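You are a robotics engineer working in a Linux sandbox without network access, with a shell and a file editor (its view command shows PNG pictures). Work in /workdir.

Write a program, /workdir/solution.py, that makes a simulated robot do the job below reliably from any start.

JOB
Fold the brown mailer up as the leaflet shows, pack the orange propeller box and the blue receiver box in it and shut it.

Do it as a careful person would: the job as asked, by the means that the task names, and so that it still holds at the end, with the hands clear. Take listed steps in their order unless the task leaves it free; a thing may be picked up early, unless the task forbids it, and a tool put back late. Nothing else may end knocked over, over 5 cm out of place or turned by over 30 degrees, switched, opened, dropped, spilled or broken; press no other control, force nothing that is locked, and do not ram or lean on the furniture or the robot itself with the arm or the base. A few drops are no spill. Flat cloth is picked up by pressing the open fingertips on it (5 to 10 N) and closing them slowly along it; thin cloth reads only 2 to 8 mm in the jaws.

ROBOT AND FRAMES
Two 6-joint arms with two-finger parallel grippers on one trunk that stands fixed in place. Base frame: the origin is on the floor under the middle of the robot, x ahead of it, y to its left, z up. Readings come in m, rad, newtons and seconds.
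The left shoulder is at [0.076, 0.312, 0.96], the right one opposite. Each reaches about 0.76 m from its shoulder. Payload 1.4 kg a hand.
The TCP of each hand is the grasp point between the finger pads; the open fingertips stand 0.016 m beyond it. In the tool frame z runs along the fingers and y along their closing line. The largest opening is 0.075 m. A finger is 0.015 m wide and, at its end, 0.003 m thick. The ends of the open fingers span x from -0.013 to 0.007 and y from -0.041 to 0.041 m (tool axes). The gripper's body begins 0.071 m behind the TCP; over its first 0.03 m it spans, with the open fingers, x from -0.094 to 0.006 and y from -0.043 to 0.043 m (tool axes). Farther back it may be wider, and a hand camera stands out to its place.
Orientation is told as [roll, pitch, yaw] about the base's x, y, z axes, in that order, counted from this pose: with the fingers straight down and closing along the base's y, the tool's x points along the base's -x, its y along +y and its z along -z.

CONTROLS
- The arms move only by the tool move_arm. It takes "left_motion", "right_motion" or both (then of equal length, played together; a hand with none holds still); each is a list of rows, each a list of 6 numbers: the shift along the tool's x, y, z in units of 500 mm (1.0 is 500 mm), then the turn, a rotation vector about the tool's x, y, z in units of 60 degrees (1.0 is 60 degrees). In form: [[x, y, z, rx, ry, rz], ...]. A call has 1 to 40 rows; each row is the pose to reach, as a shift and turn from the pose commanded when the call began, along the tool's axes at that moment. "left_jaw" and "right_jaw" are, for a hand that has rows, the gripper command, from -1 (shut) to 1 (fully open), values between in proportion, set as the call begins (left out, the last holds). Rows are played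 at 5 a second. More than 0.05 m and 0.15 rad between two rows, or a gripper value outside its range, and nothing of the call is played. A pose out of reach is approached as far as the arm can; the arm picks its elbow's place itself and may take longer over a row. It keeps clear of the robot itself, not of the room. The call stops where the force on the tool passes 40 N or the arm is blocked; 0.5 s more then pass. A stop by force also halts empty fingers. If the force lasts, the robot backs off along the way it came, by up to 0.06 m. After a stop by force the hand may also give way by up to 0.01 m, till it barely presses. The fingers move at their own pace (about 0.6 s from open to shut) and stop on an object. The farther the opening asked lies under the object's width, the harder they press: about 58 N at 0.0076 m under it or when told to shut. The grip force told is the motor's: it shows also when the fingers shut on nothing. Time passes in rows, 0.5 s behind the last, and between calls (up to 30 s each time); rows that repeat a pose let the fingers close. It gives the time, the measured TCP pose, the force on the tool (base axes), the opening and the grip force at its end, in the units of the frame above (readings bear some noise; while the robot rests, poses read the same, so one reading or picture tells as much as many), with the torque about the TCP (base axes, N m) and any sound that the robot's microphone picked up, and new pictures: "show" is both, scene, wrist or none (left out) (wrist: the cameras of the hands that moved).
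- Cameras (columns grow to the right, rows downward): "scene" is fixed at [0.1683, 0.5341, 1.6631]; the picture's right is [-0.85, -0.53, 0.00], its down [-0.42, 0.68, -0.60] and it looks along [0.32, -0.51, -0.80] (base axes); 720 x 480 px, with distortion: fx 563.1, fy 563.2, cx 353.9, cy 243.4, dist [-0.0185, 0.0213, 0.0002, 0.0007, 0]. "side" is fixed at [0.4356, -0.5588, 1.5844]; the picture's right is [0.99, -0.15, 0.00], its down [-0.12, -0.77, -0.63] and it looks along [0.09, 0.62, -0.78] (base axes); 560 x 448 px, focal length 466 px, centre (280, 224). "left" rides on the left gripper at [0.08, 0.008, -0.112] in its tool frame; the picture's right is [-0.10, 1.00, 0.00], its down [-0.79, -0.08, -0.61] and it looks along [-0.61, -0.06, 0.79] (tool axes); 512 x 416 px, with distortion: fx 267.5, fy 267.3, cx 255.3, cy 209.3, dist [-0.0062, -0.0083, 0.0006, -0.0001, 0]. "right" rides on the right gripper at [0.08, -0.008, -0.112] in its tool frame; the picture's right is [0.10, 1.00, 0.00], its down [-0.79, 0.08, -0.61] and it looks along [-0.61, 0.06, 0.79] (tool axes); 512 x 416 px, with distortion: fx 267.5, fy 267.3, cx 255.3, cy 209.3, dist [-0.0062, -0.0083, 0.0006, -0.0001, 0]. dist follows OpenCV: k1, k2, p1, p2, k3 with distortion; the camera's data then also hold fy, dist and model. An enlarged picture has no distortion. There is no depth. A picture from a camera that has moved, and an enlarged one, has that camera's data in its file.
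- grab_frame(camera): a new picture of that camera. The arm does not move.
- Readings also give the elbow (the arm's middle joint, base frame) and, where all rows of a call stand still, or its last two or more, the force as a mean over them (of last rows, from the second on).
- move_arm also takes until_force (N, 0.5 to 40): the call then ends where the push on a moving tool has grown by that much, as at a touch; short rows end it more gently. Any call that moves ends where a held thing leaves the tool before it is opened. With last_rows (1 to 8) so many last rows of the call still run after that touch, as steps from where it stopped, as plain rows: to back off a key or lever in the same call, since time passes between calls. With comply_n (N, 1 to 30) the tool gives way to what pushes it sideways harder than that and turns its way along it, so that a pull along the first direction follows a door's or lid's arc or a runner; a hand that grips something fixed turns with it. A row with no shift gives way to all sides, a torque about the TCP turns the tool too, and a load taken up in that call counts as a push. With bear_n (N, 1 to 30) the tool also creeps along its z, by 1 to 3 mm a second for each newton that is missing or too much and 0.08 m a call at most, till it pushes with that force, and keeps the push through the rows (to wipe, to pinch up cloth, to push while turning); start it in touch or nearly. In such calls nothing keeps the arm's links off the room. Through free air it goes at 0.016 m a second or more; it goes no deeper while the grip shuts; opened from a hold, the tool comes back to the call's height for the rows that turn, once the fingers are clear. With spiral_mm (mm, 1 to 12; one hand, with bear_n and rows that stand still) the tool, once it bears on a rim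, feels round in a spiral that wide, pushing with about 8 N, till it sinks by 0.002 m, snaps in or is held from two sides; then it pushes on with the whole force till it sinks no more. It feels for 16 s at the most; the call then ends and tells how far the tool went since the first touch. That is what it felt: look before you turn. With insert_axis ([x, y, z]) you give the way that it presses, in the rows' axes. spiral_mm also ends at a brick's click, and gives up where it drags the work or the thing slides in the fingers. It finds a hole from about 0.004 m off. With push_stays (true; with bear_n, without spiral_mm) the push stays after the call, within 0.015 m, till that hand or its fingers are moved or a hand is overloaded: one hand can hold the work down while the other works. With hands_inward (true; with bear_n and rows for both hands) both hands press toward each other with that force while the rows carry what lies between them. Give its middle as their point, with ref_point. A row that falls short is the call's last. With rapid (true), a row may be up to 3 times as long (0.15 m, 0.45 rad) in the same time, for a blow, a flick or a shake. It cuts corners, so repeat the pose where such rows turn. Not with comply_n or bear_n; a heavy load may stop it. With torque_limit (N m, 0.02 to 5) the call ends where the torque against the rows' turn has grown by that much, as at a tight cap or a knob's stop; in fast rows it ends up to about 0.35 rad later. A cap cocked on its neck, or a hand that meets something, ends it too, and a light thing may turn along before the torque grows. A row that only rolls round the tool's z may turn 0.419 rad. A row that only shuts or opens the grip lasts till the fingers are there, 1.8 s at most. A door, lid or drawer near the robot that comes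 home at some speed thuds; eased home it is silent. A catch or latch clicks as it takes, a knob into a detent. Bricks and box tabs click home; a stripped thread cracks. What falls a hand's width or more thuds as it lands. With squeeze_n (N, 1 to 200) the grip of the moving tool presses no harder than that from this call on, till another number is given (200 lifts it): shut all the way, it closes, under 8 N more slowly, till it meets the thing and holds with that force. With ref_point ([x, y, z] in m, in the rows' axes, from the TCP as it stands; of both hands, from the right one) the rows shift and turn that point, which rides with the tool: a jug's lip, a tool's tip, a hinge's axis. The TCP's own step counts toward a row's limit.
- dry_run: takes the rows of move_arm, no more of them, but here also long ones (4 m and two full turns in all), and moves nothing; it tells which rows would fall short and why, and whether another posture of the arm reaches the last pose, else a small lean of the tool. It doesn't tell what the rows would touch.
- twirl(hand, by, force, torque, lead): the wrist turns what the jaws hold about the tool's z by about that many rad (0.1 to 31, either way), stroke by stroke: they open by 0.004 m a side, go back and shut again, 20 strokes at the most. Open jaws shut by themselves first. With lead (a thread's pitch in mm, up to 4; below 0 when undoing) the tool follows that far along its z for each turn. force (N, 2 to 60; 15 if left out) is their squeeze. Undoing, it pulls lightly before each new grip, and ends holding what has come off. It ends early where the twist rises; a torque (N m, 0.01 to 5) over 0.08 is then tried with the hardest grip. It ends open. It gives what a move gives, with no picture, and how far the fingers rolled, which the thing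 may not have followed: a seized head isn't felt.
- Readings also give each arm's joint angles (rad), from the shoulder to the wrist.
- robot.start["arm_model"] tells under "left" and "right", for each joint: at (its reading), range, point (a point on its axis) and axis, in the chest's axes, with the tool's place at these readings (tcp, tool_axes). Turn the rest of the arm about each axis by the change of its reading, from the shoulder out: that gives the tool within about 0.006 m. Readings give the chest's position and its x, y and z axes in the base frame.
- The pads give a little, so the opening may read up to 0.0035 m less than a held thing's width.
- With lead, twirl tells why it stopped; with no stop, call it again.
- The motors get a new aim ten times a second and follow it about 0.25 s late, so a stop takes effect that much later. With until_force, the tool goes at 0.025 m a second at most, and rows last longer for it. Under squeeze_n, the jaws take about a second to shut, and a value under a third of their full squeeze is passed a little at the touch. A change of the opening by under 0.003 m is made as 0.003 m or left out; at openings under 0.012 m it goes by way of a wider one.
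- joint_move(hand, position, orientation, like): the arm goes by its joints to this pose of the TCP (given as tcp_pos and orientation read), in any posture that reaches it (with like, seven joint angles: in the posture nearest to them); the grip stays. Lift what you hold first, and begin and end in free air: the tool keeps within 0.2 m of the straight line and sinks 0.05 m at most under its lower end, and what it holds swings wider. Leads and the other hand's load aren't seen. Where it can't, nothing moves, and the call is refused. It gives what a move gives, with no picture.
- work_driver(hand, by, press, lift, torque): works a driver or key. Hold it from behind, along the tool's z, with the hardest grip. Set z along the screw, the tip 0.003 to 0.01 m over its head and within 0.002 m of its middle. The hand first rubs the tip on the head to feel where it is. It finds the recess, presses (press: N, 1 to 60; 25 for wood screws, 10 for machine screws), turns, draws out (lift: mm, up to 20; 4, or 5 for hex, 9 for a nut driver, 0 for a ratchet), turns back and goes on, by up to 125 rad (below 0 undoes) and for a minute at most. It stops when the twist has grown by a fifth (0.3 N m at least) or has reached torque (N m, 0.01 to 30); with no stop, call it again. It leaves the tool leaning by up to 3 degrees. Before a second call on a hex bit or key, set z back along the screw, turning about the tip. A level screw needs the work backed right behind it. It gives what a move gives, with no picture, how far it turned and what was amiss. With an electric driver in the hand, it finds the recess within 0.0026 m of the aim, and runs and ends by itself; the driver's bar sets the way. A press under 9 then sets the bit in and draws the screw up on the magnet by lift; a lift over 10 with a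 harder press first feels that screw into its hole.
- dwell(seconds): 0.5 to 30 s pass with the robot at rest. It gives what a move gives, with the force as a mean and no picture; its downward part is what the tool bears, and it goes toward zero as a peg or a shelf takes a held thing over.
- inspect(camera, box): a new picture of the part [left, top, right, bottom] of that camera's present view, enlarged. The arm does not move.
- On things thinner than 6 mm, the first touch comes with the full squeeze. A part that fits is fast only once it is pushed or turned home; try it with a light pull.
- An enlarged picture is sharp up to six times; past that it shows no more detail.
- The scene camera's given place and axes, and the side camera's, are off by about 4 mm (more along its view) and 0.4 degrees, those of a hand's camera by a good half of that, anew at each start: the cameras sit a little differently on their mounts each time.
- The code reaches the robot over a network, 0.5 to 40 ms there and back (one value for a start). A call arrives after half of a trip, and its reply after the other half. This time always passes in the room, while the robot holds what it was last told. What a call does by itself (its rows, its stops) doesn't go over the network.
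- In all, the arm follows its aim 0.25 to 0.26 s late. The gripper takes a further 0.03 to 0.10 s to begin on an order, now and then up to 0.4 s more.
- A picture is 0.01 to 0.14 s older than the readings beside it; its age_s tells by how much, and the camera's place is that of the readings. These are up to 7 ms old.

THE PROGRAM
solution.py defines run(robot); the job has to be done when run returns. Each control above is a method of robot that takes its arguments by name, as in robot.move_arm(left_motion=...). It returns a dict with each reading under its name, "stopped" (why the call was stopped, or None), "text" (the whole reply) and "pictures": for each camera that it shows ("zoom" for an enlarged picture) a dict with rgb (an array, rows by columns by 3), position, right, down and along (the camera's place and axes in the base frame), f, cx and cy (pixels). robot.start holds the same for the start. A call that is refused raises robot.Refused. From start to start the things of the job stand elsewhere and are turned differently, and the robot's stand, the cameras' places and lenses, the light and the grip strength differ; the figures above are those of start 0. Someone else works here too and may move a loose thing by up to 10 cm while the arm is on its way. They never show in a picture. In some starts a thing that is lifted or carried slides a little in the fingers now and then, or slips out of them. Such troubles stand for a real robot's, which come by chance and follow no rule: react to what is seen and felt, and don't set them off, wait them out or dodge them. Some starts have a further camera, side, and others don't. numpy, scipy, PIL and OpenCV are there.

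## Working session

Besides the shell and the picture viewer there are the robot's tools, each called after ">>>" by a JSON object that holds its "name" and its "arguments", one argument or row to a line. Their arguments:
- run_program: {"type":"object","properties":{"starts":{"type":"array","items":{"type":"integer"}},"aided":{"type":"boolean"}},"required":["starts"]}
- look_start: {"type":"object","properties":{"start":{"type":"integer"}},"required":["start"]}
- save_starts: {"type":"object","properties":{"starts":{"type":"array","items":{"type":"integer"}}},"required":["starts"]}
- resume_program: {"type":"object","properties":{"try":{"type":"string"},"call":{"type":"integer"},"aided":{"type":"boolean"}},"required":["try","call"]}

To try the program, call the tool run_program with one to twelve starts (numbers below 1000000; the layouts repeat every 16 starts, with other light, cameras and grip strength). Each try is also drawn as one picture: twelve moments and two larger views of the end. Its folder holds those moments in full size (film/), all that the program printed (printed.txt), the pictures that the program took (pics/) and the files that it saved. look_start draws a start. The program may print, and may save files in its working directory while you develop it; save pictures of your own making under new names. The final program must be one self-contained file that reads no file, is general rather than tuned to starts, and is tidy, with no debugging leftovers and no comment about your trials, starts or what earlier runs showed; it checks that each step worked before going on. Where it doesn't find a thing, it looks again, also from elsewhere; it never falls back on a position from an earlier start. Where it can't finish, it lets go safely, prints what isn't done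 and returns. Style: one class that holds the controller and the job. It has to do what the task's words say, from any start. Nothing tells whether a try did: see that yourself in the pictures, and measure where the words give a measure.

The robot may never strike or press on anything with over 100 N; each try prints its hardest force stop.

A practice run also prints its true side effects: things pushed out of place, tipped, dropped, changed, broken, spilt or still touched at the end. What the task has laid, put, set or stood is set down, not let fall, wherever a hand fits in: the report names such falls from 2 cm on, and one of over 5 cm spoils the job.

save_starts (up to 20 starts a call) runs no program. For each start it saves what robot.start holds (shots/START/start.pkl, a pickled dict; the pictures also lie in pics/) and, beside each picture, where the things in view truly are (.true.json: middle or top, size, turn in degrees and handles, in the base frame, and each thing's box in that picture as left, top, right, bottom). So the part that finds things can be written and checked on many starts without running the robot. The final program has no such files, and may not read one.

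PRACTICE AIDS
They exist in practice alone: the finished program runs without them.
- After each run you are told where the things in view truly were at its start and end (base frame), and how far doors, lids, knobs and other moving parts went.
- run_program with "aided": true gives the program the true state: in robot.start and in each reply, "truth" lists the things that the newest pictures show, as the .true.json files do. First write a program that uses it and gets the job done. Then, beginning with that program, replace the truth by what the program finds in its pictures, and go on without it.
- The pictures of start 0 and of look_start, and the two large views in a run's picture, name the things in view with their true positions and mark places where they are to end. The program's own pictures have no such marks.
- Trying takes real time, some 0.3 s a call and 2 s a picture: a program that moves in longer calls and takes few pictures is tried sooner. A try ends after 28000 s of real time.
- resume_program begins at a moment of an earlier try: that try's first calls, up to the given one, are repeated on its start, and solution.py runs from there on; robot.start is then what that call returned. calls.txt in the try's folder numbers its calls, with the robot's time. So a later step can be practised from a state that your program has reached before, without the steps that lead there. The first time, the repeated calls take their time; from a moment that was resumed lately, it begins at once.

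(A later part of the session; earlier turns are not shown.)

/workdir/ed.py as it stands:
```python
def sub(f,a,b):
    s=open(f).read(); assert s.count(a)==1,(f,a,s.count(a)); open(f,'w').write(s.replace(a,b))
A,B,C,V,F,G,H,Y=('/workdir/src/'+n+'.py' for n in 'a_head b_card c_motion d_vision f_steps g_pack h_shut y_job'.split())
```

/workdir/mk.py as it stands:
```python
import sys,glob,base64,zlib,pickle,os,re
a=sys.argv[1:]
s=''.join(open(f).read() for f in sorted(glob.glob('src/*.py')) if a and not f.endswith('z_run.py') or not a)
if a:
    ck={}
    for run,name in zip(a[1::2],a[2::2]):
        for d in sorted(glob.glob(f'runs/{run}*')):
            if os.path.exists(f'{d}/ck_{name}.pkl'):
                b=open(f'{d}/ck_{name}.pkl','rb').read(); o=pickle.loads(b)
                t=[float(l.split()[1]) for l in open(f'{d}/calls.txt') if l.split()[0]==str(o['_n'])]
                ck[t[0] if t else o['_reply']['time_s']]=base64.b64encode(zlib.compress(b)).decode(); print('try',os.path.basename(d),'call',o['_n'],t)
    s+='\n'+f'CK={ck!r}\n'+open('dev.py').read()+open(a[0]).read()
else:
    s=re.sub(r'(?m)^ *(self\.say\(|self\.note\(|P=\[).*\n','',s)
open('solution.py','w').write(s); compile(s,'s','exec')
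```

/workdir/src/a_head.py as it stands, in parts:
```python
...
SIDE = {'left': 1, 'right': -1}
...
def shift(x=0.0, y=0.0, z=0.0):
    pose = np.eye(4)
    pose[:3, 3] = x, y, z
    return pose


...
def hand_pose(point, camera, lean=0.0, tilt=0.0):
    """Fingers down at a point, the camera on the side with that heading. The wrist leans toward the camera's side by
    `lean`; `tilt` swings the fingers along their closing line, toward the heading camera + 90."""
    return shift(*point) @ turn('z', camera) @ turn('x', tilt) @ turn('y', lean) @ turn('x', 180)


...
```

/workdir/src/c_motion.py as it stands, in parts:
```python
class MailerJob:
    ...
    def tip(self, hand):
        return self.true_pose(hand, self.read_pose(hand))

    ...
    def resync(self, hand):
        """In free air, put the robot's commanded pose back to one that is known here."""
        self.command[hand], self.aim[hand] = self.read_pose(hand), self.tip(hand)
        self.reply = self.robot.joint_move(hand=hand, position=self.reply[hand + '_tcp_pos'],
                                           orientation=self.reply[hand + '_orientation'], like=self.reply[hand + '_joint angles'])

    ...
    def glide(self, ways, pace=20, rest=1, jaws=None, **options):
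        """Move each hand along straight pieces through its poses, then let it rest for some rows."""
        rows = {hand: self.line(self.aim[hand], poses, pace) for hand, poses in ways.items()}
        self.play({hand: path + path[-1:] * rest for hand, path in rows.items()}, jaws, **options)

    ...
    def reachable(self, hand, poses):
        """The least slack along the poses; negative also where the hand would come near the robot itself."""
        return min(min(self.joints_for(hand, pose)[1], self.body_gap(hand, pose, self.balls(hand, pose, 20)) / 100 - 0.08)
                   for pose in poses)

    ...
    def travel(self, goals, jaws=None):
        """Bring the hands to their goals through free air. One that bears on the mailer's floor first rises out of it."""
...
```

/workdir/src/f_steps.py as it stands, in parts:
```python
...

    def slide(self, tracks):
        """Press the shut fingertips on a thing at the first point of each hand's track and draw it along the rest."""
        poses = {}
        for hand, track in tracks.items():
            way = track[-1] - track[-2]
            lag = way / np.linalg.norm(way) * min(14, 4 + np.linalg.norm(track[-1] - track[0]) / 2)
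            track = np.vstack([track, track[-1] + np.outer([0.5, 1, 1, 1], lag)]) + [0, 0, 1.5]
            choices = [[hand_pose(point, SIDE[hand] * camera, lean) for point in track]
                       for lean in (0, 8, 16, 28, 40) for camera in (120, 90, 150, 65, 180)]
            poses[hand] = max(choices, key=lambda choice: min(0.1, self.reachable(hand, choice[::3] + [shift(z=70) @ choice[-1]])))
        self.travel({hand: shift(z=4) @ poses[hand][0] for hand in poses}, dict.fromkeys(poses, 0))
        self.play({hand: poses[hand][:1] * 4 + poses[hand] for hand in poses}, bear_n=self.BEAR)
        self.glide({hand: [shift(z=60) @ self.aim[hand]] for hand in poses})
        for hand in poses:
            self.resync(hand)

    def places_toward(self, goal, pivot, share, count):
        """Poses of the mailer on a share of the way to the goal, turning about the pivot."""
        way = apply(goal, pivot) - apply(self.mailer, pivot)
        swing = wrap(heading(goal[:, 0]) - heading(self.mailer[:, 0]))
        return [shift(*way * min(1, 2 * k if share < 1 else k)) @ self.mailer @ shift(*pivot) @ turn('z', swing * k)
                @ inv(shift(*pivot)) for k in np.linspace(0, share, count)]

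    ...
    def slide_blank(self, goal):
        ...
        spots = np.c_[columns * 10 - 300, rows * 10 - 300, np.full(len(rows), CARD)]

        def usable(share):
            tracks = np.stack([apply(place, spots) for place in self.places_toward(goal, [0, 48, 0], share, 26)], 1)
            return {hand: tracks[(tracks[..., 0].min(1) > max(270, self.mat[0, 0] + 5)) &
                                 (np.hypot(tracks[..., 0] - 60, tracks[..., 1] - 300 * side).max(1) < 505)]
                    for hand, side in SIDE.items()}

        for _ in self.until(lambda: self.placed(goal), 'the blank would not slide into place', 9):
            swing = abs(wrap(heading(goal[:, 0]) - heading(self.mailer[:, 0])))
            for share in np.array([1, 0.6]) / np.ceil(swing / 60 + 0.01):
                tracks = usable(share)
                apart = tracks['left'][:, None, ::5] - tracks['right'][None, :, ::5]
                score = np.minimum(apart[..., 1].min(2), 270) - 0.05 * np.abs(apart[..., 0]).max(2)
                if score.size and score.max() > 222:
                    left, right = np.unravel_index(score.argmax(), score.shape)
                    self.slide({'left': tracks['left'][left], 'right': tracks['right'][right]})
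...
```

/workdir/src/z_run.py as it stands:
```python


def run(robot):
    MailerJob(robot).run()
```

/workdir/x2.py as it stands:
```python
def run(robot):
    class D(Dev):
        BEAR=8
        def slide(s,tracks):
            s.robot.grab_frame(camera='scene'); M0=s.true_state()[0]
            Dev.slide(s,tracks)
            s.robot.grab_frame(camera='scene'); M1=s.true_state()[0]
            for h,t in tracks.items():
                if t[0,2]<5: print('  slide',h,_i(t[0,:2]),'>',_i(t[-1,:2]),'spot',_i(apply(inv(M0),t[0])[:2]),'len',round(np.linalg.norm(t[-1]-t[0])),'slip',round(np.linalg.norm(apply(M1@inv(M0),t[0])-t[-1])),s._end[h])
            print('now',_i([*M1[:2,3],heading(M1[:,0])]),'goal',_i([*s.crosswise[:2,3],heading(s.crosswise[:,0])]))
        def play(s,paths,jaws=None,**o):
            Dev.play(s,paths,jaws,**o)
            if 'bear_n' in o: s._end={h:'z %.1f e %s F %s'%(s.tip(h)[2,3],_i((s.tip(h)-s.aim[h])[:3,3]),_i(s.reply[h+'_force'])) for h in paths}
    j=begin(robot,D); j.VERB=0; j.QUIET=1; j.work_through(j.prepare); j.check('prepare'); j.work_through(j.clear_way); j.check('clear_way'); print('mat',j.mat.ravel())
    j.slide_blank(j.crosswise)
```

>>> {"name": "run_program", "arguments": {
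  "starts": [18,27,221,226],
  "aided": true
}}

```text
start 18: the program ran to its end; ended at 244 s after 133 calls; force stops 0; side effects: none; picture: runs/096_start18/film.png
truly, at the start (base frame, m): brown mailer middle [0.392, -0.06, 0.741], turned -84.0 degrees; orange propeller box middle [0.579, 0.179, 0.748], turned 143.0 degrees; brown mailer inside top [0.396, -0.06, 0.742], turned -84.0 degrees; blue receiver box middle [0.53, -0.328, 0.748], turned -76.0 degrees; quadcopter motor middle [0.334, -0.57, 0.754], turned 30.0 degrees; quadcopter motor middle [0.334, -0.635, 0.754], turned -50.0 degrees; yellow flight battery middle [0.409, -0.565, 0.75], turned -78.0 degrees; orange propeller middle [0.489, -0.565, 0.768], turned -95.0 degrees; arm middle [0.406, 0.555, 0.763], turned -140.0 degrees; gold thumb nut middle [0.459, 0.546, 0.768], turned -90.0 degrees; blue propeller middle [0.544, -0.565, 0.768], turned -92.0 degrees; scrap tray middle [0.469, 0.345, 0.755], turned -90.0 degrees; long peg board middle [0.544, -0.565, 0.755], turned -90.0 degrees; top deck middle [0.459, 0.6, 0.766], turned -90.0 degrees; white aerial middle [0.599, -0.565, 0.79], turned -90.0 degrees; carbon bottom plate middle [0.459, 0.6, 0.754], turned -90.0 degrees
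truly, at the end (base frame, m): brown mailer middle [0.405, -0.011, 0.741], turned -176.0 degrees; orange propeller box middle [0.579, 0.179, 0.748], turned 143.0 degrees; brown mailer inside top [0.405, -0.015, 0.742], turned -176.0 degrees; blue receiver box middle [0.53, -0.328, 0.748], turned -76.0 degrees; brown mailer right lid wing middle [0.319, -0.177, 0.741], turned to 0.2 degrees (shut 90.0, open 0.0); brown mailer right back ear middle [0.305, -0.097, 0.741], turned to 0.2 degrees (shut 90.0, open 0.0); brown mailer lid middle [0.417, -0.169, 0.741], turned to 0.1 degrees (shut 90.0, open 0.0); brown mailer front wall middle [0.399, 0.068, 0.741], turned to -0.0 degrees (shut 90.0, open 0.0); brown mailer right front ear middle [0.294, 0.059, 0.741], turned to 0.1 degrees (shut 90.0, open 0.0); brown mailer back wall middle [0.411, -0.091, 0.741], turned to -0.1 degrees (shut 90.0, open 0.0); brown mailer tuck flap middle [0.422, -0.244, 0.741], turned to 0.3 degrees (shut 90.0, open 0.0); brown mailer right outer wall middle [0.291, -0.02, 0.741], turned to -0.0 degrees (shut 90.0, open 0.0); brown mailer right wall top middle [0.26, -0.022, 0.741], turned to 0.0 degrees (shut 90.0, open 0.0); brown mailer left lid wing middle [0.515, -0.162, 0.741], turned to 0.3 degrees (shut 90.0, open 0.0); brown mailer right inner wall middle [0.23, -0.024, 0.741], turned to 0.0 degrees (shut 90.0, open 0.0); brown mailer left front ear middle [0.504, 0.074, 0.741], turned to 0.1 degrees (shut 90.0, open 0.0)
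truly, parts that move: brown mailer right inner wall turns from 90 (shut) to 0 (open) degrees: -0 at the start, -0 to -0 on the way, 0 at the end; brown mailer right front ear turns from 90 (shut) to 0 (open) degrees: -0 at the start, -0 to 0.1 on the way, 0.1 at the end; brown mailer right wall top turns from 90 (shut) to 0 (open) degrees: -0 at the start, -0 to 0.1 on the way, 0 at the end; brown mailer right outer wall turns from 90 (shut) to 0 (open) degrees: -0 at the start, -0 to -0 on the way, -0 at the end; brown mailer left inner wall turns from 90 (shut) to 0 (open) degrees: -0 at the start, -0 to 0.2 on the way, 0.1 at the end; brown mailer right back ear turns from 90 (shut) to 0 (open) degrees: 0 at the start, 0 to 0.2 on the way, 0.2 at the end; brown mailer left wall top turns from 90 (shut) to 0 (open) degrees: -0 at the start, -0.1 to 0.3 on the way, 0.3 at the end; brown mailer left back ear turns from 90 (shut) to 0 (open) degrees: 0 at the start, 0 to 0.4 on the way, 0.4 at the end

start 27: the program ran to its end; ended at 231 s after 134 calls; force stops 0; side effects: none; picture: runs/096_start27/film.png
truly, at the start (base frame, m): brown mailer middle [0.299, -0.056, 0.741], turned -106.0 degrees; orange propeller box middle [0.447, 0.141, 0.748], turned 97.0 degrees; brown mailer inside top [0.303, -0.057, 0.742], turned -106.0 degrees; blue receiver box middle [0.309, -0.406, 0.748], turned 24.0 degrees; brown mailer left front ear middle [0.253, 0.067, 0.741], turned to -0.0 degrees (shut 90.0, open 0.0); brown mailer left outer wall middle [0.33, 0.054, 0.741], turned to -0.0 degrees (shut 90.0, open 0.0); brown mailer front wall middle [0.223, -0.035, 0.741], turned to 0.0 degrees (shut 90.0, open 0.0); brown mailer left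 wall top middle [0.338, 0.084, 0.741], turned to -0.0 degrees (shut 90.0, open 0.0); brown mailer left inner wall middle [0.346, 0.113, 0.741], turned to -0.0 degrees (shut 90.0, open 0.0); brown mailer left back ear middle [0.403, 0.025, 0.741], turned to 0.0 degrees (shut 90.0, open 0.0); brown mailer right inner wall middle [0.252, -0.225, 0.741], turned to -0.0 degrees (shut 90.0, open 0.0); brown mailer right wall top middle [0.26, -0.196, 0.741], turned to -0.0 degrees (shut 90.0, open 0.0); brown mailer back wall middle [0.376, -0.077, 0.741], turned to -0.0 degrees (shut 90.0, open 0.0); brown mailer right back ear middle [0.346, -0.179, 0.741], turned to 0.0 degrees (shut 90.0, open 0.0); brown mailer right outer wall middle [0.269, -0.166, 0.741], turned to -0.0 degrees (shut 90.0, open 0.0); brown mailer right front ear middle [0.196, -0.137, 0.741], turned to -0.0 degrees (shut 90.0, open 0.0)
truly, at the end (base frame, m): brown mailer middle [0.348, 0.032, 0.741], turned -175.0 degrees; orange propeller box middle [0.444, 0.243, 0.748], turned 179.0 degrees; brown mailer inside top [0.349, 0.028, 0.742], turned -175.0 degrees; blue receiver box middle [0.309, -0.406, 0.748], turned 24.0 degrees; brown mailer right lid wing middle [0.263, -0.135, 0.741], turned to 0.4 degrees (shut 90.0, open 0.0); brown mailer lid middle [0.361, -0.126, 0.741], turned to 0.0 degrees (shut 90.0, open 0.0); brown mailer right back ear middle [0.249, -0.054, 0.741], turned to 0.3 degrees (shut 90.0, open 0.0); brown mailer front wall middle [0.342, 0.111, 0.741], turned to 0.0 degrees (shut 90.0, open 0.0); brown mailer right front ear middle [0.237, 0.101, 0.741], turned to 0.2 degrees (shut 90.0, open 0.0); brown mailer back wall middle [0.355, -0.048, 0.741], turned to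 -0.0 degrees (shut 90.0, open 0.0); brown mailer tuck flap middle [0.367, -0.201, 0.741], turned to 0.5 degrees (shut 90.0, open 0.0); brown mailer right outer wall middle [0.234, 0.023, 0.741], turned to -0.0 degrees (shut 90.0, open 0.0); brown mailer right wall top middle [0.203, 0.02, 0.741], turned to 0.0 degrees (shut 90.0, open 0.0); brown mailer left lid wing middle [0.459, -0.119, 0.741], turned to 0.4 degrees (shut 90.0, open 0.0); brown mailer left front ear middle [0.447, 0.118, 0.741], turned to 0.1 degrees (shut 90.0, open 0.0); brown mailer right inner wall middle [0.173, 0.018, 0.741], turned to 0.0 degrees (shut 90.0, open 0.0)
truly, parts that move: brown mailer left front ear turns from 90 (shut) to 0 (open) degrees: -0 at the start, -0.1 to 0.1 on the way, 0.1 at the end; brown mailer left outer wall turns from 90 (shut) to 0 (open) degrees: -0 at the start, -0.1 to -0 on the way, 0 at the end; brown mailer front wall turns from 90 (shut) to 0 (open) degrees: 0 at the start, 0 to 0.1 on the way, 0 at the end; brown mailer left wall top turns from 90 (shut) to 0 (open) degrees: -0 at the start, -0 to -0 on the way, -0 at the end; brown mailer left inner wall turns from 90 (shut) to 0 (open) degrees: -0 at the start, -0 to 0.1 on the way, 0 at the end; brown mailer left back ear turns from 90 (shut) to 0 (open) degrees: 0 at the start, 0 to 0.4 on the way, 0.4 at the end; brown mailer right inner wall turns from 90 (shut) to 0 (open) degrees: -0 at the start, -0 to -0 on the way, 0 at the end; brown mailer right wall top turns from 90 (shut) to 0 (open) degrees: -0 at the start, -0 to -0 on the way, 0 at the end

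start 221: the program ran to its end; ended at 230 s after 125 calls; force stops 0; side effects: none; picture: runs/096_start221/film.png
truly, at the start (base frame, m): brown mailer middle [0.464, -0.135, 0.741], turned -177.0 degrees; orange propeller box middle [0.356, 0.14, 0.748], turned -14.0 degrees; brown mailer inside top [0.464, -0.139, 0.742], turned -177.0 degrees; blue receiver box middle [0.31, -0.366, 0.748], turned 97.0 degrees; brown mailer right back ear middle [0.362, -0.217, 0.741], turned to 0.0 degrees (shut 90.0, open 0.0); brown mailer right lid wing middle [0.373, -0.298, 0.741], turned to 0.0 degrees (shut 90.0, open 0.0); brown mailer right front ear middle [0.355, -0.062, 0.741], turned to -0.0 degrees (shut 90.0, open 0.0); brown mailer right inner wall middle [0.289, -0.143, 0.741], turned to -0.0 degrees (shut 90.0, open 0.0); brown mailer right wall top middle [0.319, -0.142, 0.741], turned to -0.0 degrees (shut 90.0, open 0.0); brown mailer right outer wall middle [0.349, -0.14, 0.741], turned to -0.0 degrees (shut 90.0, open 0.0); brown mailer back wall middle [0.468, -0.214, 0.741], turned to -0.0 degrees (shut 90.0, open 0.0); brown mailer lid middle [0.471, -0.292, 0.741], turned to -0.0 degrees (shut 90.0, open 0.0); brown mailer front wall middle [0.46, -0.056, 0.741], turned to 0.0 degrees (shut 90.0, open 0.0); brown mailer tuck flap middle [0.475, -0.368, 0.741], turned to -0.0 degrees (shut 90.0, open 0.0); brown mailer left lid wing middle [0.57, -0.289, 0.741], turned to 0.0 degrees (shut 90.0, open 0.0); brown mailer left back ear middle [0.573, -0.207, 0.741], turned to 0.0 degrees (shut 90.0, open 0.0)
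truly, at the end (base frame, m): brown mailer middle [0.363, -0.012, 0.741], turned 179.0 degrees; orange propeller box middle [0.357, 0.179, 0.748], turned 0.0 degrees; brown mailer inside top [0.362, -0.016, 0.742], turned 179.0 degrees; blue receiver box middle [0.311, -0.405, 0.748], turned 0.0 degrees; brown mailer right lid wing middle [0.26, -0.168, 0.741], turned to 0.9 degrees (shut 90.0, open 0.0); brown mailer lid middle [0.359, -0.169, 0.741], turned to 0.0 degrees (shut 90.0, open 0.0); brown mailer right back ear middle [0.255, -0.087, 0.741], turned to 0.6 degrees (shut 90.0, open 0.0); brown mailer right front ear middle [0.259, 0.069, 0.741], turned to 0.1 degrees (shut 90.0, open 0.0); brown mailer back wall middle [0.361, -0.091, 0.741], turned to -0.0 degrees (shut 90.0, open 0.0); brown mailer tuck flap middle [0.357, -0.245, 0.741], turned to 0.5 degrees (shut 90.0, open 0.0); brown mailer front wall middle [0.365, 0.067, 0.741], turned to 0.0 degrees (shut 90.0, open 0.0); brown mailer right outer wall middle [0.248, -0.009, 0.741], turned to -0.0 degrees (shut 90.0, open 0.0); brown mailer right wall top middle [0.217, -0.008, 0.741], turned to -0.0 degrees (shut 90.0, open 0.0); brown mailer left lid wing middle [0.457, -0.173, 0.741], turned to 0.0 degrees (shut 90.0, open 0.0); brown mailer right inner wall middle [0.187, -0.007, 0.741], turned to 0.0 degrees (shut 90.0, open 0.0); brown mailer left back ear middle [0.466, -0.092, 0.741], turned to 0.6 degrees (shut 90.0, open 0.0)
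truly, parts that move: brown mailer right back ear turns from 90 (shut) to 0 (open) degrees: 0 at the start, 0 to 0.6 on the way, 0.6 at the end; brown mailer right lid wing turns from 90 (shut) to 0 (open) degrees: 0 at the start, 0 to 1 on the way, 0.9 at the end; brown mailer right front ear turns from 90 (shut) to 0 (open) degrees: -0 at the start, -0 to 0.2 on the way, 0.1 at the end; brown mailer right inner wall turns from 90 (shut) to 0 (open) degrees: -0 at the start, -0 to -0 on the way, 0 at the end; brown mailer right wall top turns from 90 (shut) to 0 (open) degrees: -0 at the start, -0 to -0 on the way, -0 at the end; brown mailer right outer wall turns from 90 (shut) to 0 (open) degrees: -0 at the start, -0 to -0 on the way, -0 at the end; brown mailer back wall turns from 90 (shut) to 0 (open) degrees: -0 at the start, -0 to 0.1 on the way, -0 at the end; brown mailer lid turns from 90 (shut) to 0 (open) degrees: -0 at the start, -0 to 0.1 on the way, 0 at the end

start 226: the program ran to its end; ended at 225 s after 120 calls; force stops 0; side effects: none; picture: runs/096_start226/film.png
truly, at the start (base frame, m): brown mailer middle [0.392, -0.06, 0.741], turned -84.0 degrees; orange propeller box middle [0.579, 0.179, 0.748], turned 143.0 degrees; brown mailer inside top [0.396, -0.06, 0.742], turned -84.0 degrees; blue receiver box middle [0.53, -0.328, 0.748], turned -76.0 degrees; quadcopter motor middle [0.334, -0.57, 0.754], turned 30.0 degrees; arm middle [0.406, 0.555, 0.763], turned -140.0 degrees; quadcopter motor middle [0.334, -0.635, 0.754], turned -50.0 degrees; yellow flight battery middle [0.409, -0.565, 0.75], turned -78.0 degrees; gold thumb nut middle [0.459, 0.546, 0.768], turned -90.0 degrees; scrap tray middle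 [0.469, 0.345, 0.755], turned -90.0 degrees; orange propeller middle [0.489, -0.565, 0.768], turned -95.0 degrees; top deck middle [0.459, 0.6, 0.766], turned -90.0 degrees; carbon bottom plate middle [0.459, 0.6, 0.754], turned -90.0 degrees; arm middle [0.406, 0.645, 0.763], turned 140.0 degrees; arm middle [0.512, 0.555, 0.763], turned -40.0 degrees; gold thumb nut middle [0.459, 0.654, 0.768], turned -90.0 degrees
truly, at the end (base frame, m): brown mailer middle [0.407, -0.013, 0.741], turned -174.0 degrees; orange propeller box middle [0.579, 0.179, 0.748], turned 143.0 degrees; brown mailer inside top [0.407, -0.017, 0.742], turned -174.0 degrees; blue receiver box middle [0.53, -0.328, 0.748], turned -76.0 degrees; brown mailer right lid wing middle [0.324, -0.181, 0.741], turned to 0.4 degrees (shut 90.0, open 0.0); brown mailer right back ear middle [0.309, -0.1, 0.741], turned to 0.3 degrees (shut 90.0, open 0.0); brown mailer lid middle [0.422, -0.17, 0.741], turned to 0.0 degrees (shut 90.0, open 0.0); brown mailer front wall middle [0.399, 0.066, 0.741], turned to 0.0 degrees (shut 90.0, open 0.0); brown mailer right front ear middle [0.294, 0.055, 0.741], turned to 0.1 degrees (shut 90.0, open 0.0); brown mailer back wall middle [0.415, -0.092, 0.741], turned to -0.1 degrees (shut 90.0, open 0.0); brown mailer tuck flap middle [0.429, -0.245, 0.741], turned to 0.4 degrees (shut 90.0, open 0.0); brown mailer right outer wall middle [0.293, -0.024, 0.741], turned to 0.0 degrees (shut 90.0, open 0.0); brown mailer right wall top middle [0.262, -0.027, 0.741], turned to -0.0 degrees (shut 90.0, open 0.0); brown mailer right inner wall middle [0.232, -0.03, 0.741], turned to -0.0 degrees (shut 90.0, open 0.0); brown mailer left front ear middle [0.505, 0.075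, 0.741], turned to 0.0 degrees (shut 90.0, open 0.0); brown mailer left lid wing middle [0.521, -0.162, 0.741], turned to 0.3 degrees (shut 90.0, open 0.0)
truly, parts that move: brown mailer right inner wall turns from 90 (shut) to 0 (open) degrees: -0 at the start, -0 to -0 on the way, -0 at the end; brown mailer right front ear turns from 90 (shut) to 0 (open) degrees: -0 at the start, -0 to 0.1 on the way, 0.1 at the end; brown mailer right wall top turns from 90 (shut) to 0 (open) degrees: -0 at the start, -0 to -0 on the way, -0 at the end; brown mailer right outer wall turns from 90 (shut) to 0 (open) degrees: -0 at the start, -0 to -0 on the way, 0 at the end; brown mailer left inner wall turns from 90 (shut) to 0 (open) degrees: -0 at the start, -0 to 0.2 on the way, 0.1 at the end; brown mailer right back ear turns from 90 (shut) to 0 (open) degrees: 0 at the start, -0.1 to 0.3 on the way, 0.3 at the end; brown mailer left wall top turns from 90 (shut) to 0 (open) degrees: -0 at the start, -0.2 to 0.2 on the way, 0.2 at the end; brown mailer left back ear turns from 90 (shut) to 0 (open) degrees: 0 at the start, 0 to 0.3 on the way, 0.3 at the end
```

```bash
cd /workdir && cp final_092.py solution.py; for d in runs/094*; do echo == $d; grep -v "box " $d/log.txt | cut -c1-200; done; echo; grep -n "look" runs/088_start18/log.txt | head; grep -n look runs/088_start27/log.txt | head
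```

```text
== runs/094*

7:143 look eici 0.71 [ 2.5 -0.6] 0 
41:549 look eci 0.59 [-0.3 -2.1] 0 {'left back ear': -9}
42:563 look ici 0.59 [-0.3 -2.1] 0 {'left back ear': -9}
48:586 look ici 0.54 [-0.2 -1.9] 0 {'left front ear': -9, 'left back ear': -10}
84:743 look eci 0.44 [-0.1 -2.6] 0 {'tuck': -7}
89:779 look eci 0.39 [ 0.6 -2.4] 0 
92:789 look eci 0.47 [ 0.5 -2.8] 0 {'left inner': 5}
94:794 look eci 0.52 [ 0.6 -2.9] 0 {'left inner': 5}
96:799 look eci 0.57 [ 0.2 -3.1] 0 {'left inner': 5}
102:814 look eici 0.51 [ 0.1 -3.2] 0 {'tuck': 11, 'left inner': 5}
20:143 look eici 0.69 [3.7 0.4] 0 
21:153 look eici 0.69 [3.4 0.4] 0 
23:177 look eci 0.69 [3.5 0.7] 0 
24:187 look eci 0.73 [2.8 0.6] 0 
26:203 look eici 0.68 [3.6 0.6] 0 
28:207 look ici 0.70 [3.7 0.8] 0 
30:228 look ici 0.69 [3.7 0.4] 0 
32:241 look ici 0.67 [3.2 0.8] -1 
35:271 look eic 0.62 [3.8 0.9] -1 
60:504 look eci 0.55 [ 0.8 -4. ] -1 {'left top': 5}grep: runs/094*/log.txt: No such file or directory
```

```bash
cd /workdir && for d in runs/096*; do echo == $d; grep -v "box " $d/log.txt | cut -c1-200; done
```

```text
== runs/096_start18
sights 26 worst ['ri68', 'le71', 'le71']
CK prepare 53 t 104.9
CK clear_way 73 t 131.6
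mat [ 276. -420.  688.  252.]
  slide left 350,117 > 476,123 spot -181,-23 len 125 slip 48 z 2.0 e -20,9,-1 F -4,2,6
  slide right 471,-161 > 349,-153 spot 109,68 len 122 slip 26 z 0.5 e 24,-3,-2 F 4,-1,9
now 365,-32,-118 goal 406,-8,180
  slide left 370,89 > 449,85 spot -109,-53 len 80 slip 25 z 1.5 e -19,8,-1 F -5,2,7
  slide right 449,-190 > 373,-195 spot 100,148 len 76 slip 22 z 0.4 e 30,-1,-3 F 6,0,10
now 376,-19,-140 goal 406,-8,180
  slide left 377,102 > 486,82 spot -79,-93 len 111 slip 58 z 1.8 e -16,11,-1 F -5,2,6
  slide right 476,-168 > 386,-188 spot 19,178 len 92 slip 31 z 0.4 e 33,2,-3 F 6,0,10
now 383,-11,-163 goal 406,-8,180
  slide left 430,100 > 486,82 spot -77,-92 len 59 slip 32 z 1.4 e -18,10,-2 F -6,2,8
  slide right 476,-179 > 446,-198 spot -40,188 len 35 slip 23 z 0.0 e 27,10,-3 F 4,4,10
now 396,-11,-170 goal 406,-8,180
  slide left 458,92 > 486,82 spot -79,-90 len 30 slip 9 z 1.6 e -19,11,-1 F -6,2,8
  slide right 485,-188 > 466,-198 spot -57,189 len 21 slip 9 z 0.4 e 23,8,-3 F 2,2,10
now 405,-11,-176 goal 406,-8,180
== runs/096_start221
sights 26 worst ['ri32', 'le57', 'le64']
CK prepare 53 t 101.2
CK clear_way 101 t 182.3
mat [ 216. -416.  628.  256.]
  slide left 427,-44 > 320,86 spot 32,-93 len 168 slip 44 z -0.5 e 28,-24,-4 F 3,-5,10
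  slide right 431,-324 > 310,-194 spot 43,187 len 178 slip 36 z 1.3 e 16,-12,-2 F 4,-2,8
now 384,-35,178 goal 350,-4,180
  slide left 466,55 > 430,86 spot -78,-92 len 48 slip 15 z 0.6 e 21,-13,-2 F 4,-4,10
  slide right 466,-216 > 440,-184 spot -88,178 len 41 slip 11 z -0.1 e 12,-15,-3 F 3,-4,10
now 363,-12,179 goal 350,-4,180
== runs/096_start226
sights 25 worst ['le68', 'le69', 'le69']
CK prepare 52 t 106.8
CK clear_way 72 t 134.3
mat [ 276. -428.  688.  244.]
  slide left 349,113 > 476,117 spot -176,-25 len 127 slip 49 z 1.8 e -19,10,-1 F -5,2,8
  slide right 470,-166 > 349,-159 spot 113,66 len 121 slip 26 z 0.9 e 25,-2,-2 F 4,-1,11
now 369,-33,-118 goal 406,-14,180
84 look eici 0.65 [ 4.4 -1.2] 0 
  slide left 374,84 > 450,79 spot -106,-51 len 76 slip 20 z 1.7 e -18,9,-1 F -5,0,8
  slide right 450,-196 > 372,-201 spot 105,148 len 78 slip 21 z 1.2 e 31,0,-2 F 6,0,8
now 382,-19,-141 goal 406,-14,180
96 look eici 0.65 [5.1 0.2] 0 
  slide left 384,98 > 486,76 spot -75,-90 len 104 slip 37 z 1.7 e -18,11,-1 F -6,3,7
  slide right 482,-183 > 386,-204 spot 25,190 len 98 slip 26 z 0.7 e 31,1,-2 F 5,0,10
now 397,-12,-168 goal 406,-14,180
108 look eici 0.61 [3.6 2.3] 0 
  slide left 453,90 > 486,76 spot -76,-88 len 36 slip 14 z 1.5 e -19,12,-1 F -5,2,6
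  slide right 481,-180 > 456,-194 spot -47,182 len 28 slip 17 z 1.2 e 25,9,-2 F 5,4,10
now 407,-13,-174 goal 406,-14,180
120 look eici 0.63 [3.5 2.6] 0 
== runs/096_start27
sights 25 worst ['ri37', 'ri66', 'ri68']
CK prepare 52 t 93.2
CK clear_way 86 t 145.6
mat [ 172. -380.  584.  292.]
  slide left 313,115 > 438,149 spot -168,-33 len 130 slip 61 z 3.6 e -24,8,1 F -5,2,7
  slide right 403,-159 > 344,-124 spot 71,128 len 69 slip 11 z 2.8 e 15,-13,0 F 2,-4,9
now 298,6,-129 goal 350,32,180
  slide left 276,124 > 430,122 spot -78,-91 len 154 slip 48 z 3.5 e -24,11,1 F -5,1,7
  slide right 402,-148 > 300,-148 spot 55,178 len 102 slip 17 z 3.1 e 22,-3,0 F 6,0,10
now 330,34,-167 goal 350,32,180
  slide left 386,139 > 430,122 spot -78,-90 len 48 slip 19 z 3.6 e -26,12,1 F -5,2,7
  slide right 420,-140 > 400,-158 spot -49,190 len 27 slip 15 z 3.4 e 22,12,0 F 4,5,10
now 345,32,-174 goal 350,32,180
  slide left 413,129 > 430,122 spot -77,-90 len 19 slip 14 z 3.6 e -26,13,1 F -5,1,7
  slide right 422,-141 > 410,-148 spot -58,180 len 14 slip 13 z 3.3 e 18,9,0 F 4,3,12
now 348,32,-175 goal 350,32,180
```

```bash
cd /workdir && python - <<'EOF'
from ed import *
s=open(F).read()
a=s.index("    def slide(self, tracks):"); b=s.index("    def places_toward(")
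s=s[:a]+'''    def slide(self, tracks):
        """Press the shut fingertips on a thing at the first point of each hand's track and draw it along the rest. The soft
        arms trail their aim, so the aim leads, and at the end it makes up for what is still missing."""
        poses = {}
        for hand, track in tracks.items():
            ways = np.gradient(track, axis=0)
            ways /= np.linalg.norm(ways, axis=1, keepdims=True) + 0.1
            points = np.vstack([track[[0] * 4], track + 13 * ways, track[-1] + 25 * ways[-1]]) + [0, 0, 1.5]
            choices = [[hand_pose(point, SIDE[hand] * camera, lean) for point in points]
                       for lean in (0, 8, 16, 28, 40) for camera in (120, 90, 150, 65, 180)]
            poses[hand] = max(choices, key=lambda way: min(0.1, self.reachable(hand, way[::3] + [shift(z=70) @ way[-1]])))[:-1]
        self.travel({hand: shift(z=4) @ way[0] for hand, way in poses.items()}, dict.fromkeys(poses, 0))
        self.play({hand: way + way[-1:] for hand, way in poses.items()}, bear_n=self.BEAR)
        missing = {hand: np.clip(track[-1] - self.tip(hand)[:3, 3], -20, 20)[:2] for hand, track in tracks.items()}
        self.glide({hand: [shift(*missing[hand]) @ self.aim[hand]] for hand in tracks}, pace=5, rest=2, bear_n=self.BEAR)
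        self.glide({hand: [shift(z=60) @ self.tip(hand)] for hand in tracks})
        for hand in tracks:
            self.resync(hand)

'''+s[b:]
open(F,'w').write(s)
sub(F,"'the blank would not slide into place', 9)","'the blank would not slide into place', 16)")
EOF
sed -i 's/BEAR=8/BEAR=6/' x2.py; python mk.py x2.py
```

```text
(no output)
```

>>> {"name": "run_program", "arguments": {
  "starts": [18,27,30,35],
  "aided": true
}}

```text
start 18: the program ran to its end; ended at 254 s after 138 calls; force stops 0; side effects: none; picture: runs/097_start18/film.png
truly, at the start (base frame, m): brown mailer middle [0.392, -0.06, 0.741], turned -84.0 degrees; orange propeller box middle [0.579, 0.179, 0.748], turned 143.0 degrees; brown mailer inside top [0.396, -0.06, 0.742], turned -84.0 degrees; blue receiver box middle [0.53, -0.328, 0.748], turned -76.0 degrees; quadcopter motor middle [0.334, -0.57, 0.754], turned 30.0 degrees; quadcopter motor middle [0.334, -0.635, 0.754], turned -50.0 degrees; yellow flight battery middle [0.409, -0.565, 0.75], turned -78.0 degrees; orange propeller middle [0.489, -0.565, 0.768], turned -95.0 degrees; arm middle [0.406, 0.555, 0.763], turned -140.0 degrees; gold thumb nut middle [0.459, 0.546, 0.768], turned -90.0 degrees; blue propeller middle [0.544, -0.565, 0.768], turned -92.0 degrees; scrap tray middle [0.469, 0.345, 0.755], turned -90.0 degrees; long peg board middle [0.544, -0.565, 0.755], turned -90.0 degrees; top deck middle [0.459, 0.6, 0.766], turned -90.0 degrees; white aerial middle [0.599, -0.565, 0.79], turned -90.0 degrees; carbon bottom plate middle [0.459, 0.6, 0.754], turned -90.0 degrees
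truly, at the end (base frame, m): brown mailer middle [0.397, -0.012, 0.741], turned -174.0 degrees; orange propeller box middle [0.579, 0.179, 0.748], turned 143.0 degrees; brown mailer inside top [0.397, -0.016, 0.742], turned -174.0 degrees; blue receiver box middle [0.53, -0.328, 0.748], turned -76.0 degrees; brown mailer right lid wing middle [0.314, -0.18, 0.741], turned to 0.2 degrees (shut 90.0, open 0.0); brown mailer lid middle [0.412, -0.169, 0.741], turned to 0.0 degrees (shut 90.0, open 0.0); brown mailer right back ear middle [0.299, -0.1, 0.741], turned to 0.3 degrees (shut 90.0, open 0.0); brown mailer front wall middle [0.389, 0.067, 0.741], turned to 0.0 degrees (shut 90.0, open 0.0); brown mailer back wall middle [0.404, -0.091, 0.741], turned to -0.0 degrees (shut 90.0, open 0.0); brown mailer right front ear middle [0.284, 0.055, 0.741], turned to 0.1 degrees (shut 90.0, open 0.0); brown mailer tuck flap middle [0.419, -0.244, 0.741], turned to 0.2 degrees (shut 90.0, open 0.0); brown mailer right outer wall middle [0.283, -0.023, 0.741], turned to -0.0 degrees (shut 90.0, open 0.0); brown mailer right wall top middle [0.252, -0.026, 0.741], turned to 0.0 degrees (shut 90.0, open 0.0); brown mailer left front ear middle [0.494, 0.076, 0.741], turned to -0.0 degrees (shut 90.0, open 0.0); brown mailer left lid wing middle [0.51, -0.161, 0.741], turned to 0.2 degrees (shut 90.0, open 0.0); brown mailer right inner wall middle [0.222, -0.029, 0.741], turned to 0.0 degrees (shut 90.0, open 0.0)
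truly, parts that move: brown mailer right inner wall turns from 90 (shut) to 0 (open) degrees: -0 at the start, -0 to -0 on the way, 0 at the end; brown mailer right front ear turns from 90 (shut) to 0 (open) degrees: -0 at the start, -0 to 0.1 on the way, 0.1 at the end; brown mailer right wall top turns from 90 (shut) to 0 (open) degrees: -0 at the start, -0 to -0 on the way, 0 at the end; brown mailer right outer wall turns from 90 (shut) to 0 (open) degrees: -0 at the start, -0 to -0 on the way, -0 at the end; brown mailer left inner wall turns from 90 (shut) to 0 (open) degrees: -0 at the start, -0 to 0.1 on the way, 0.1 at the end; brown mailer right back ear turns from 90 (shut) to 0 (open) degrees: 0 at the start, -0.1 to 0.3 on the way, 0.3 at the end; brown mailer left wall top turns from 90 (shut) to 0 (open) degrees: -0 at the start, -0.1 to 0.3 on the way, 0.3 at the end; brown mailer left back ear turns from 90 (shut) to 0 (open) degrees: 0 at the start, 0 to 0.2 on the way, 0.2 at the end

start 27: the program ran to its end; ended at 213 s after 125 calls; force stops 0; side effects: none; picture: runs/097_start27/film.png
truly, at the start (base frame, m): brown mailer middle [0.299, -0.056, 0.741], turned -106.0 degrees; orange propeller box middle [0.447, 0.141, 0.748], turned 97.0 degrees; brown mailer inside top [0.303, -0.057, 0.742], turned -106.0 degrees; blue receiver box middle [0.309, -0.406, 0.748], turned 24.0 degrees; brown mailer left front ear middle [0.253, 0.067, 0.741], turned to -0.0 degrees (shut 90.0, open 0.0); brown mailer left outer wall middle [0.33, 0.054, 0.741], turned to -0.0 degrees (shut 90.0, open 0.0); brown mailer front wall middle [0.223, -0.035, 0.741], turned to 0.0 degrees (shut 90.0, open 0.0); brown mailer left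 wall top middle [0.338, 0.084, 0.741], turned to -0.0 degrees (shut 90.0, open 0.0); brown mailer left inner wall middle [0.346, 0.113, 0.741], turned to -0.0 degrees (shut 90.0, open 0.0); brown mailer left back ear middle [0.403, 0.025, 0.741], turned to 0.0 degrees (shut 90.0, open 0.0); brown mailer right inner wall middle [0.252, -0.225, 0.741], turned to -0.0 degrees (shut 90.0, open 0.0); brown mailer right wall top middle [0.26, -0.196, 0.741], turned to -0.0 degrees (shut 90.0, open 0.0); brown mailer back wall middle [0.376, -0.077, 0.741], turned to -0.0 degrees (shut 90.0, open 0.0); brown mailer right back ear middle [0.346, -0.179, 0.741], turned to 0.0 degrees (shut 90.0, open 0.0); brown mailer right outer wall middle [0.269, -0.166, 0.741], turned to -0.0 degrees (shut 90.0, open 0.0); brown mailer right front ear middle [0.196, -0.137, 0.741], turned to -0.0 degrees (shut 90.0, open 0.0)
truly, at the end (base frame, m): brown mailer middle [0.351, 0.031, 0.741], turned -178.0 degrees; orange propeller box middle [0.445, 0.243, 0.748], turned 180.0 degrees; brown mailer inside top [0.351, 0.027, 0.742], turned -178.0 degrees; blue receiver box middle [0.309, -0.406, 0.748], turned 24.0 degrees; brown mailer right lid wing middle [0.258, -0.131, 0.741], turned to 0.4 degrees (shut 90.0, open 0.0); brown mailer lid middle [0.356, -0.127, 0.741], turned to 0.0 degrees (shut 90.0, open 0.0); brown mailer right back ear middle [0.248, -0.05, 0.741], turned to 0.3 degrees (shut 90.0, open 0.0); brown mailer right front ear middle [0.243, 0.106, 0.741], turned to 0.2 degrees (shut 90.0, open 0.0); brown mailer front wall middle [0.349, 0.11, 0.741], turned to 0.0 degrees (shut 90.0, open 0.0); brown mailer back wall middle [0.354, -0.048, 0.741], turned to -0.0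 degrees (shut 90.0, open 0.0); brown mailer tuck flap middle [0.359, -0.202, 0.741], turned to 0.4 degrees (shut 90.0, open 0.0); brown mailer right outer wall middle [0.237, 0.028, 0.741], turned to 0.0 degrees (shut 90.0, open 0.0); brown mailer left lid wing middle [0.455, -0.124, 0.741], turned to 0.4 degrees (shut 90.0, open 0.0); brown mailer right wall top middle [0.206, 0.027, 0.741], turned to 0.0 degrees (shut 90.0, open 0.0); brown mailer left front ear middle [0.454, 0.112, 0.741], turned to 0.1 degrees (shut 90.0, open 0.0); brown mailer right inner wall middle [0.176, 0.026, 0.741], turned to 0.0 degrees (shut 90.0, open 0.0)
truly, parts that move: brown mailer left front ear turns from 90 (shut) to 0 (open) degrees: -0 at the start, -0 to 0.1 on the way, 0.1 at the end; brown mailer left outer wall turns from 90 (shut) to 0 (open) degrees: -0 at the start, -0.1 to 0.1 on the way, 0 at the end; brown mailer front wall turns from 90 (shut) to 0 (open) degrees: 0 at the start, 0 to 0.1 on the way, 0 at the end; brown mailer left wall top turns from 90 (shut) to 0 (open) degrees: -0 at the start, -0 to -0 on the way, -0 at the end; brown mailer left inner wall turns from 90 (shut) to 0 (open) degrees: -0 at the start, -0 to 0.1 on the way, 0 at the end; brown mailer left back ear turns from 90 (shut) to 0 (open) degrees: 0 at the start, 0 to 0.3 on the way, 0.3 at the end; brown mailer right inner wall turns from 90 (shut) to 0 (open) degrees: -0 at the start, -0 to -0 on the way, 0 at the end; brown mailer right wall top turns from 90 (shut) to 0 (open) degrees: -0 at the start, -0 to -0 on the way, 0 at the end

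start 30: the program ran to its end; ended at 326 s after 170 calls; force stops 1, the hardest at 46 N; side effects: none; picture: runs/097_start30/film.png
truly, at the start (base frame, m): brown mailer middle [0.47, -0.167, 0.741], turned -105.0 degrees; orange propeller box middle [0.652, 0.103, 0.748], turned 27.0 degrees; brown mailer inside top [0.474, -0.168, 0.742], turned -105.0 degrees; blue receiver box middle [0.472, -0.34, 0.75], turned 26.0 degrees; arm middle [0.456, 0.555, 0.763], turned -140.0 degrees; brown mailer right front ear middle [0.368, -0.249, 0.741], turned to -0.0 degrees (shut 90.0, open 0.0); gold thumb nut middle [0.509, 0.546, 0.768], turned -90.0 degrees; brown mailer right wall top middle [0.433, -0.307, 0.741], turned to 0.0 degrees (shut 90.0, open 0.0); brown mailer right outer wall middle [0.441, -0.277, 0.741], turned to -0.0 degrees (shut 90.0, open 0.0); brown mailer right inner wall middle [0.426, -0.336, 0.741], turned to -0.0 degrees (shut 90.0, open 0.0); brown mailer front wall middle [0.394, -0.147, 0.741], turned to -0.0 degrees (shut 90.0, open 0.0); scrap tray middle [0.519, 0.345, 0.755], turned -90.0 degrees; top deck middle [0.509, 0.6, 0.766], turned -90.0 degrees; carbon bottom plate middle [0.509, 0.6, 0.754], turned -90.0 degrees; arm middle [0.562, 0.555, 0.763], turned -40.0 degrees; arm middle [0.456, 0.645, 0.763], turned 140.0 degrees
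truly, at the end (base frame, m): brown mailer middle [0.416, -0.013, 0.741], turned -178.0 degrees; orange propeller box middle [0.521, 0.198, 0.748], turned 0.0 degrees; brown mailer inside top [0.416, -0.017, 0.742], turned -178.0 degrees; blue receiver box middle [0.533, -0.41, 0.748], turned 0.0 degrees; brown mailer right lid wing middle [0.322, -0.174, 0.741], turned to 0.2 degrees (shut 90.0, open 0.0); brown mailer lid middle [0.42, -0.171, 0.741], turned to 0.1 degrees (shut 90.0, open 0.0); brown mailer right back ear middle [0.313, -0.093, 0.741], turned to 0.2 degrees (shut 90.0, open 0.0); brown mailer right front ear middle [0.309, 0.062, 0.741], turned to 0.2 degrees (shut 90.0, open 0.0); brown mailer front wall middle [0.414, 0.066, 0.741], turned to 0.0 degrees (shut 90.0, open 0.0); brown mailer back wall middle [0.418, -0.092, 0.741], turned to -0.1 degrees (shut 90.0, open 0.0); brown mailer tuck flap middle [0.422, -0.246, 0.741], turned to 0.2 degrees (shut 90.0, open 0.0); brown mailer right outer wall middle [0.302, -0.016, 0.741], turned to -0.0 degrees (shut 90.0, open 0.0); brown mailer left lid wing middle [0.519, -0.169, 0.741], turned to 0.3 degrees (shut 90.0, open 0.0); brown mailer right wall top middle [0.271, -0.017, 0.741], turned to 0.0 degrees (shut 90.0, open 0.0); brown mailer left front ear middle [0.52, 0.068, 0.741], turned to 0.0 degrees (shut 90.0, open 0.0); brown mailer right inner wall middle [0.241, -0.017, 0.741], turned to -0.0 degrees (shut 90.0, open 0.0)
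truly, parts that move: brown mailer right front ear turns from 90 (shut) to 0 (open) degrees: -0 at the start, -0 to 0.2 on the way, 0.2 at the end; brown mailer right wall top turns from 90 (shut) to 0 (open) degrees: 0 at the start, 0 to 0 on the way, 0 at the end; brown mailer right outer wall turns from 90 (shut) to 0 (open) degrees: -0 at the start, -0.1 to -0 on the way, -0 at the end; brown mailer right inner wall turns from 90 (shut) to 0 (open) degrees: -0 at the start, -0 to -0 on the way, -0 at the end; brown mailer front wall turns from 90 (shut) to 0 (open) degrees: -0 at the start, -0.1 to -0 on the way, 0 at the end; brown mailer right back ear turns from 90 (shut) to 0 (open) degrees: 0.5 at the start, -0 to 0.5 on the way, 0.2 at the end; brown mailer back wall turns from 90 (shut) to 0 (open) degrees: 0 at the start, -0.1 to 0 on the way, -0.1 at the end; brown mailer left inner wall turns from 90 (shut) to 0 (open) degrees: 0 at the start, 0 to 0 on the way, 0 at the end

start 35: the program ran to its end; ended at 316 s after 190 calls; force stops 0; side effects: none; picture: runs/097_start35/film.png
truly, at the start (base frame, m): brown mailer middle [0.299, 0.006, 0.741], turned -110.0 degrees; orange propeller box middle [0.519, 0.227, 0.748], turned 118.0 degrees; brown mailer inside top [0.302, 0.005, 0.742], turned -110.0 degrees; blue receiver box middle [0.32, -0.282, 0.748], turned 29.0 degrees; brown mailer right back ear middle [0.336, -0.12, 0.741], turned to 0.0 degrees (shut 90.0, open 0.0); brown mailer right lid wing middle [0.415, -0.14, 0.741], turned to 0.0 degrees (shut 90.0, open 0.0); brown mailer right outer wall middle [0.26, -0.102, 0.741], turned to -0.0 degrees (shut 90.0, open 0.0); brown mailer right wall top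 middle [0.25, -0.131, 0.741], turned to -0.0 degrees (shut 90.0, open 0.0); brown mailer right inner wall middle [0.24, -0.159, 0.741], turned to -0.0 degrees (shut 90.0, open 0.0); brown mailer back wall middle [0.374, -0.021, 0.741], turned to -0.0 degrees (shut 90.0, open 0.0); brown mailer lid middle [0.447, -0.047, 0.741], turned to -0.0 degrees (shut 90.0, open 0.0); scrap tray middle [0.369, 0.495, 0.755], turned -90.0 degrees; brown mailer tuck flap middle [0.518, -0.073, 0.741], turned to -0.0 degrees (shut 90.0, open 0.0); brown mailer right front ear middle [0.19, -0.067, 0.741], turned to -0.0 degrees (shut 90.0, open 0.0); brown mailer front wall middle [0.224, 0.033, 0.741], turned to 0.0 degrees (shut 90.0, open 0.0); brown mailer left lid wing middle [0.482, 0.045, 0.741], turned to 0.0 degrees (shut 90.0, open 0.0)
truly, at the end (base frame, m): brown mailer middle [0.333, -0.026, 0.741], turned -5.0 degrees; orange propeller box middle [0.514, 0.31, 0.748], turned 179.0 degrees; brown mailer inside top [0.334, -0.022, 0.742], turned -5.0 degrees; blue receiver box middle [0.32, -0.282, 0.748], turned 29.0 degrees; brown mailer left lid wing middle [0.249, 0.141, 0.741], turned to 0.1 degrees (shut 90.0, open 0.0); brown mailer lid middle [0.348, 0.131, 0.741], turned to 0.1 degrees (shut 90.0, open 0.0); brown mailer left back ear middle [0.235, 0.061, 0.741], turned to 0.2 degrees (shut 90.0, open 0.0); brown mailer front wall middle [0.326, -0.105, 0.741], turned to 0.0 degrees (shut 90.0, open 0.0); brown mailer left front ear middle [0.221, -0.094, 0.741], turned to 0.1 degrees (shut 90.0, open 0.0); brown mailer back wall middle [0.34, 0.053, 0.741], turned to -0.1 degrees (shut 90.0, open 0.0); brown mailer tuck flap middle [0.354, 0.206, 0.741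], turned to 0.4 degrees (shut 90.0, open 0.0); brown mailer left outer wall middle [0.219, -0.016, 0.741], turned to 0.0 degrees (shut 90.0, open 0.0); brown mailer right front ear middle [0.431, -0.113, 0.741], turned to 0.4 degrees (shut 90.0, open 0.0); brown mailer right lid wing middle [0.446, 0.123, 0.741], turned to 0.2 degrees (shut 90.0, open 0.0); brown mailer left wall top middle [0.189, -0.013, 0.741], turned to -0.1 degrees (shut 90.0, open 0.0); brown mailer left inner wall middle [0.159, -0.01, 0.741], turned to 0.1 degrees (shut 90.0, open 0.0)
truly, parts that move: brown mailer right back ear turns from 90 (shut) to 0 (open) degrees: 0 at the start, 0 to 0.4 on the way, 0.4 at the end; brown mailer right lid wing turns from 90 (shut) to 0 (open) degrees: 0 at the start, 0 to 0.2 on the way, 0.2 at the end; brown mailer right outer wall turns from 90 (shut) to 0 (open) degrees: -0 at the start, -0.1 to -0 on the way, -0 at the end; brown mailer right wall top turns from 90 (shut) to 0 (open) degrees: -0 at the start, -0.2 to 0.4 on the way, -0 at the end; brown mailer right inner wall turns from 90 (shut) to 0 (open) degrees: -0 at the start, -0 to 0.1 on the way, 0.1 at the end; brown mailer back wall turns from 90 (shut) to 0 (open) degrees: -0 at the start, -0.1 to 0.1 on the way, -0.1 at the end; brown mailer lid turns from 90 (shut) to 0 (open) degrees: -0 at the start, -0 to 0.1 on the way, 0.1 at the end; brown mailer tuck flap turns from 90 (shut) to 0 (open) degrees: -0 at the start, -0 to 0.4 on the way, 0.4 at the end
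```

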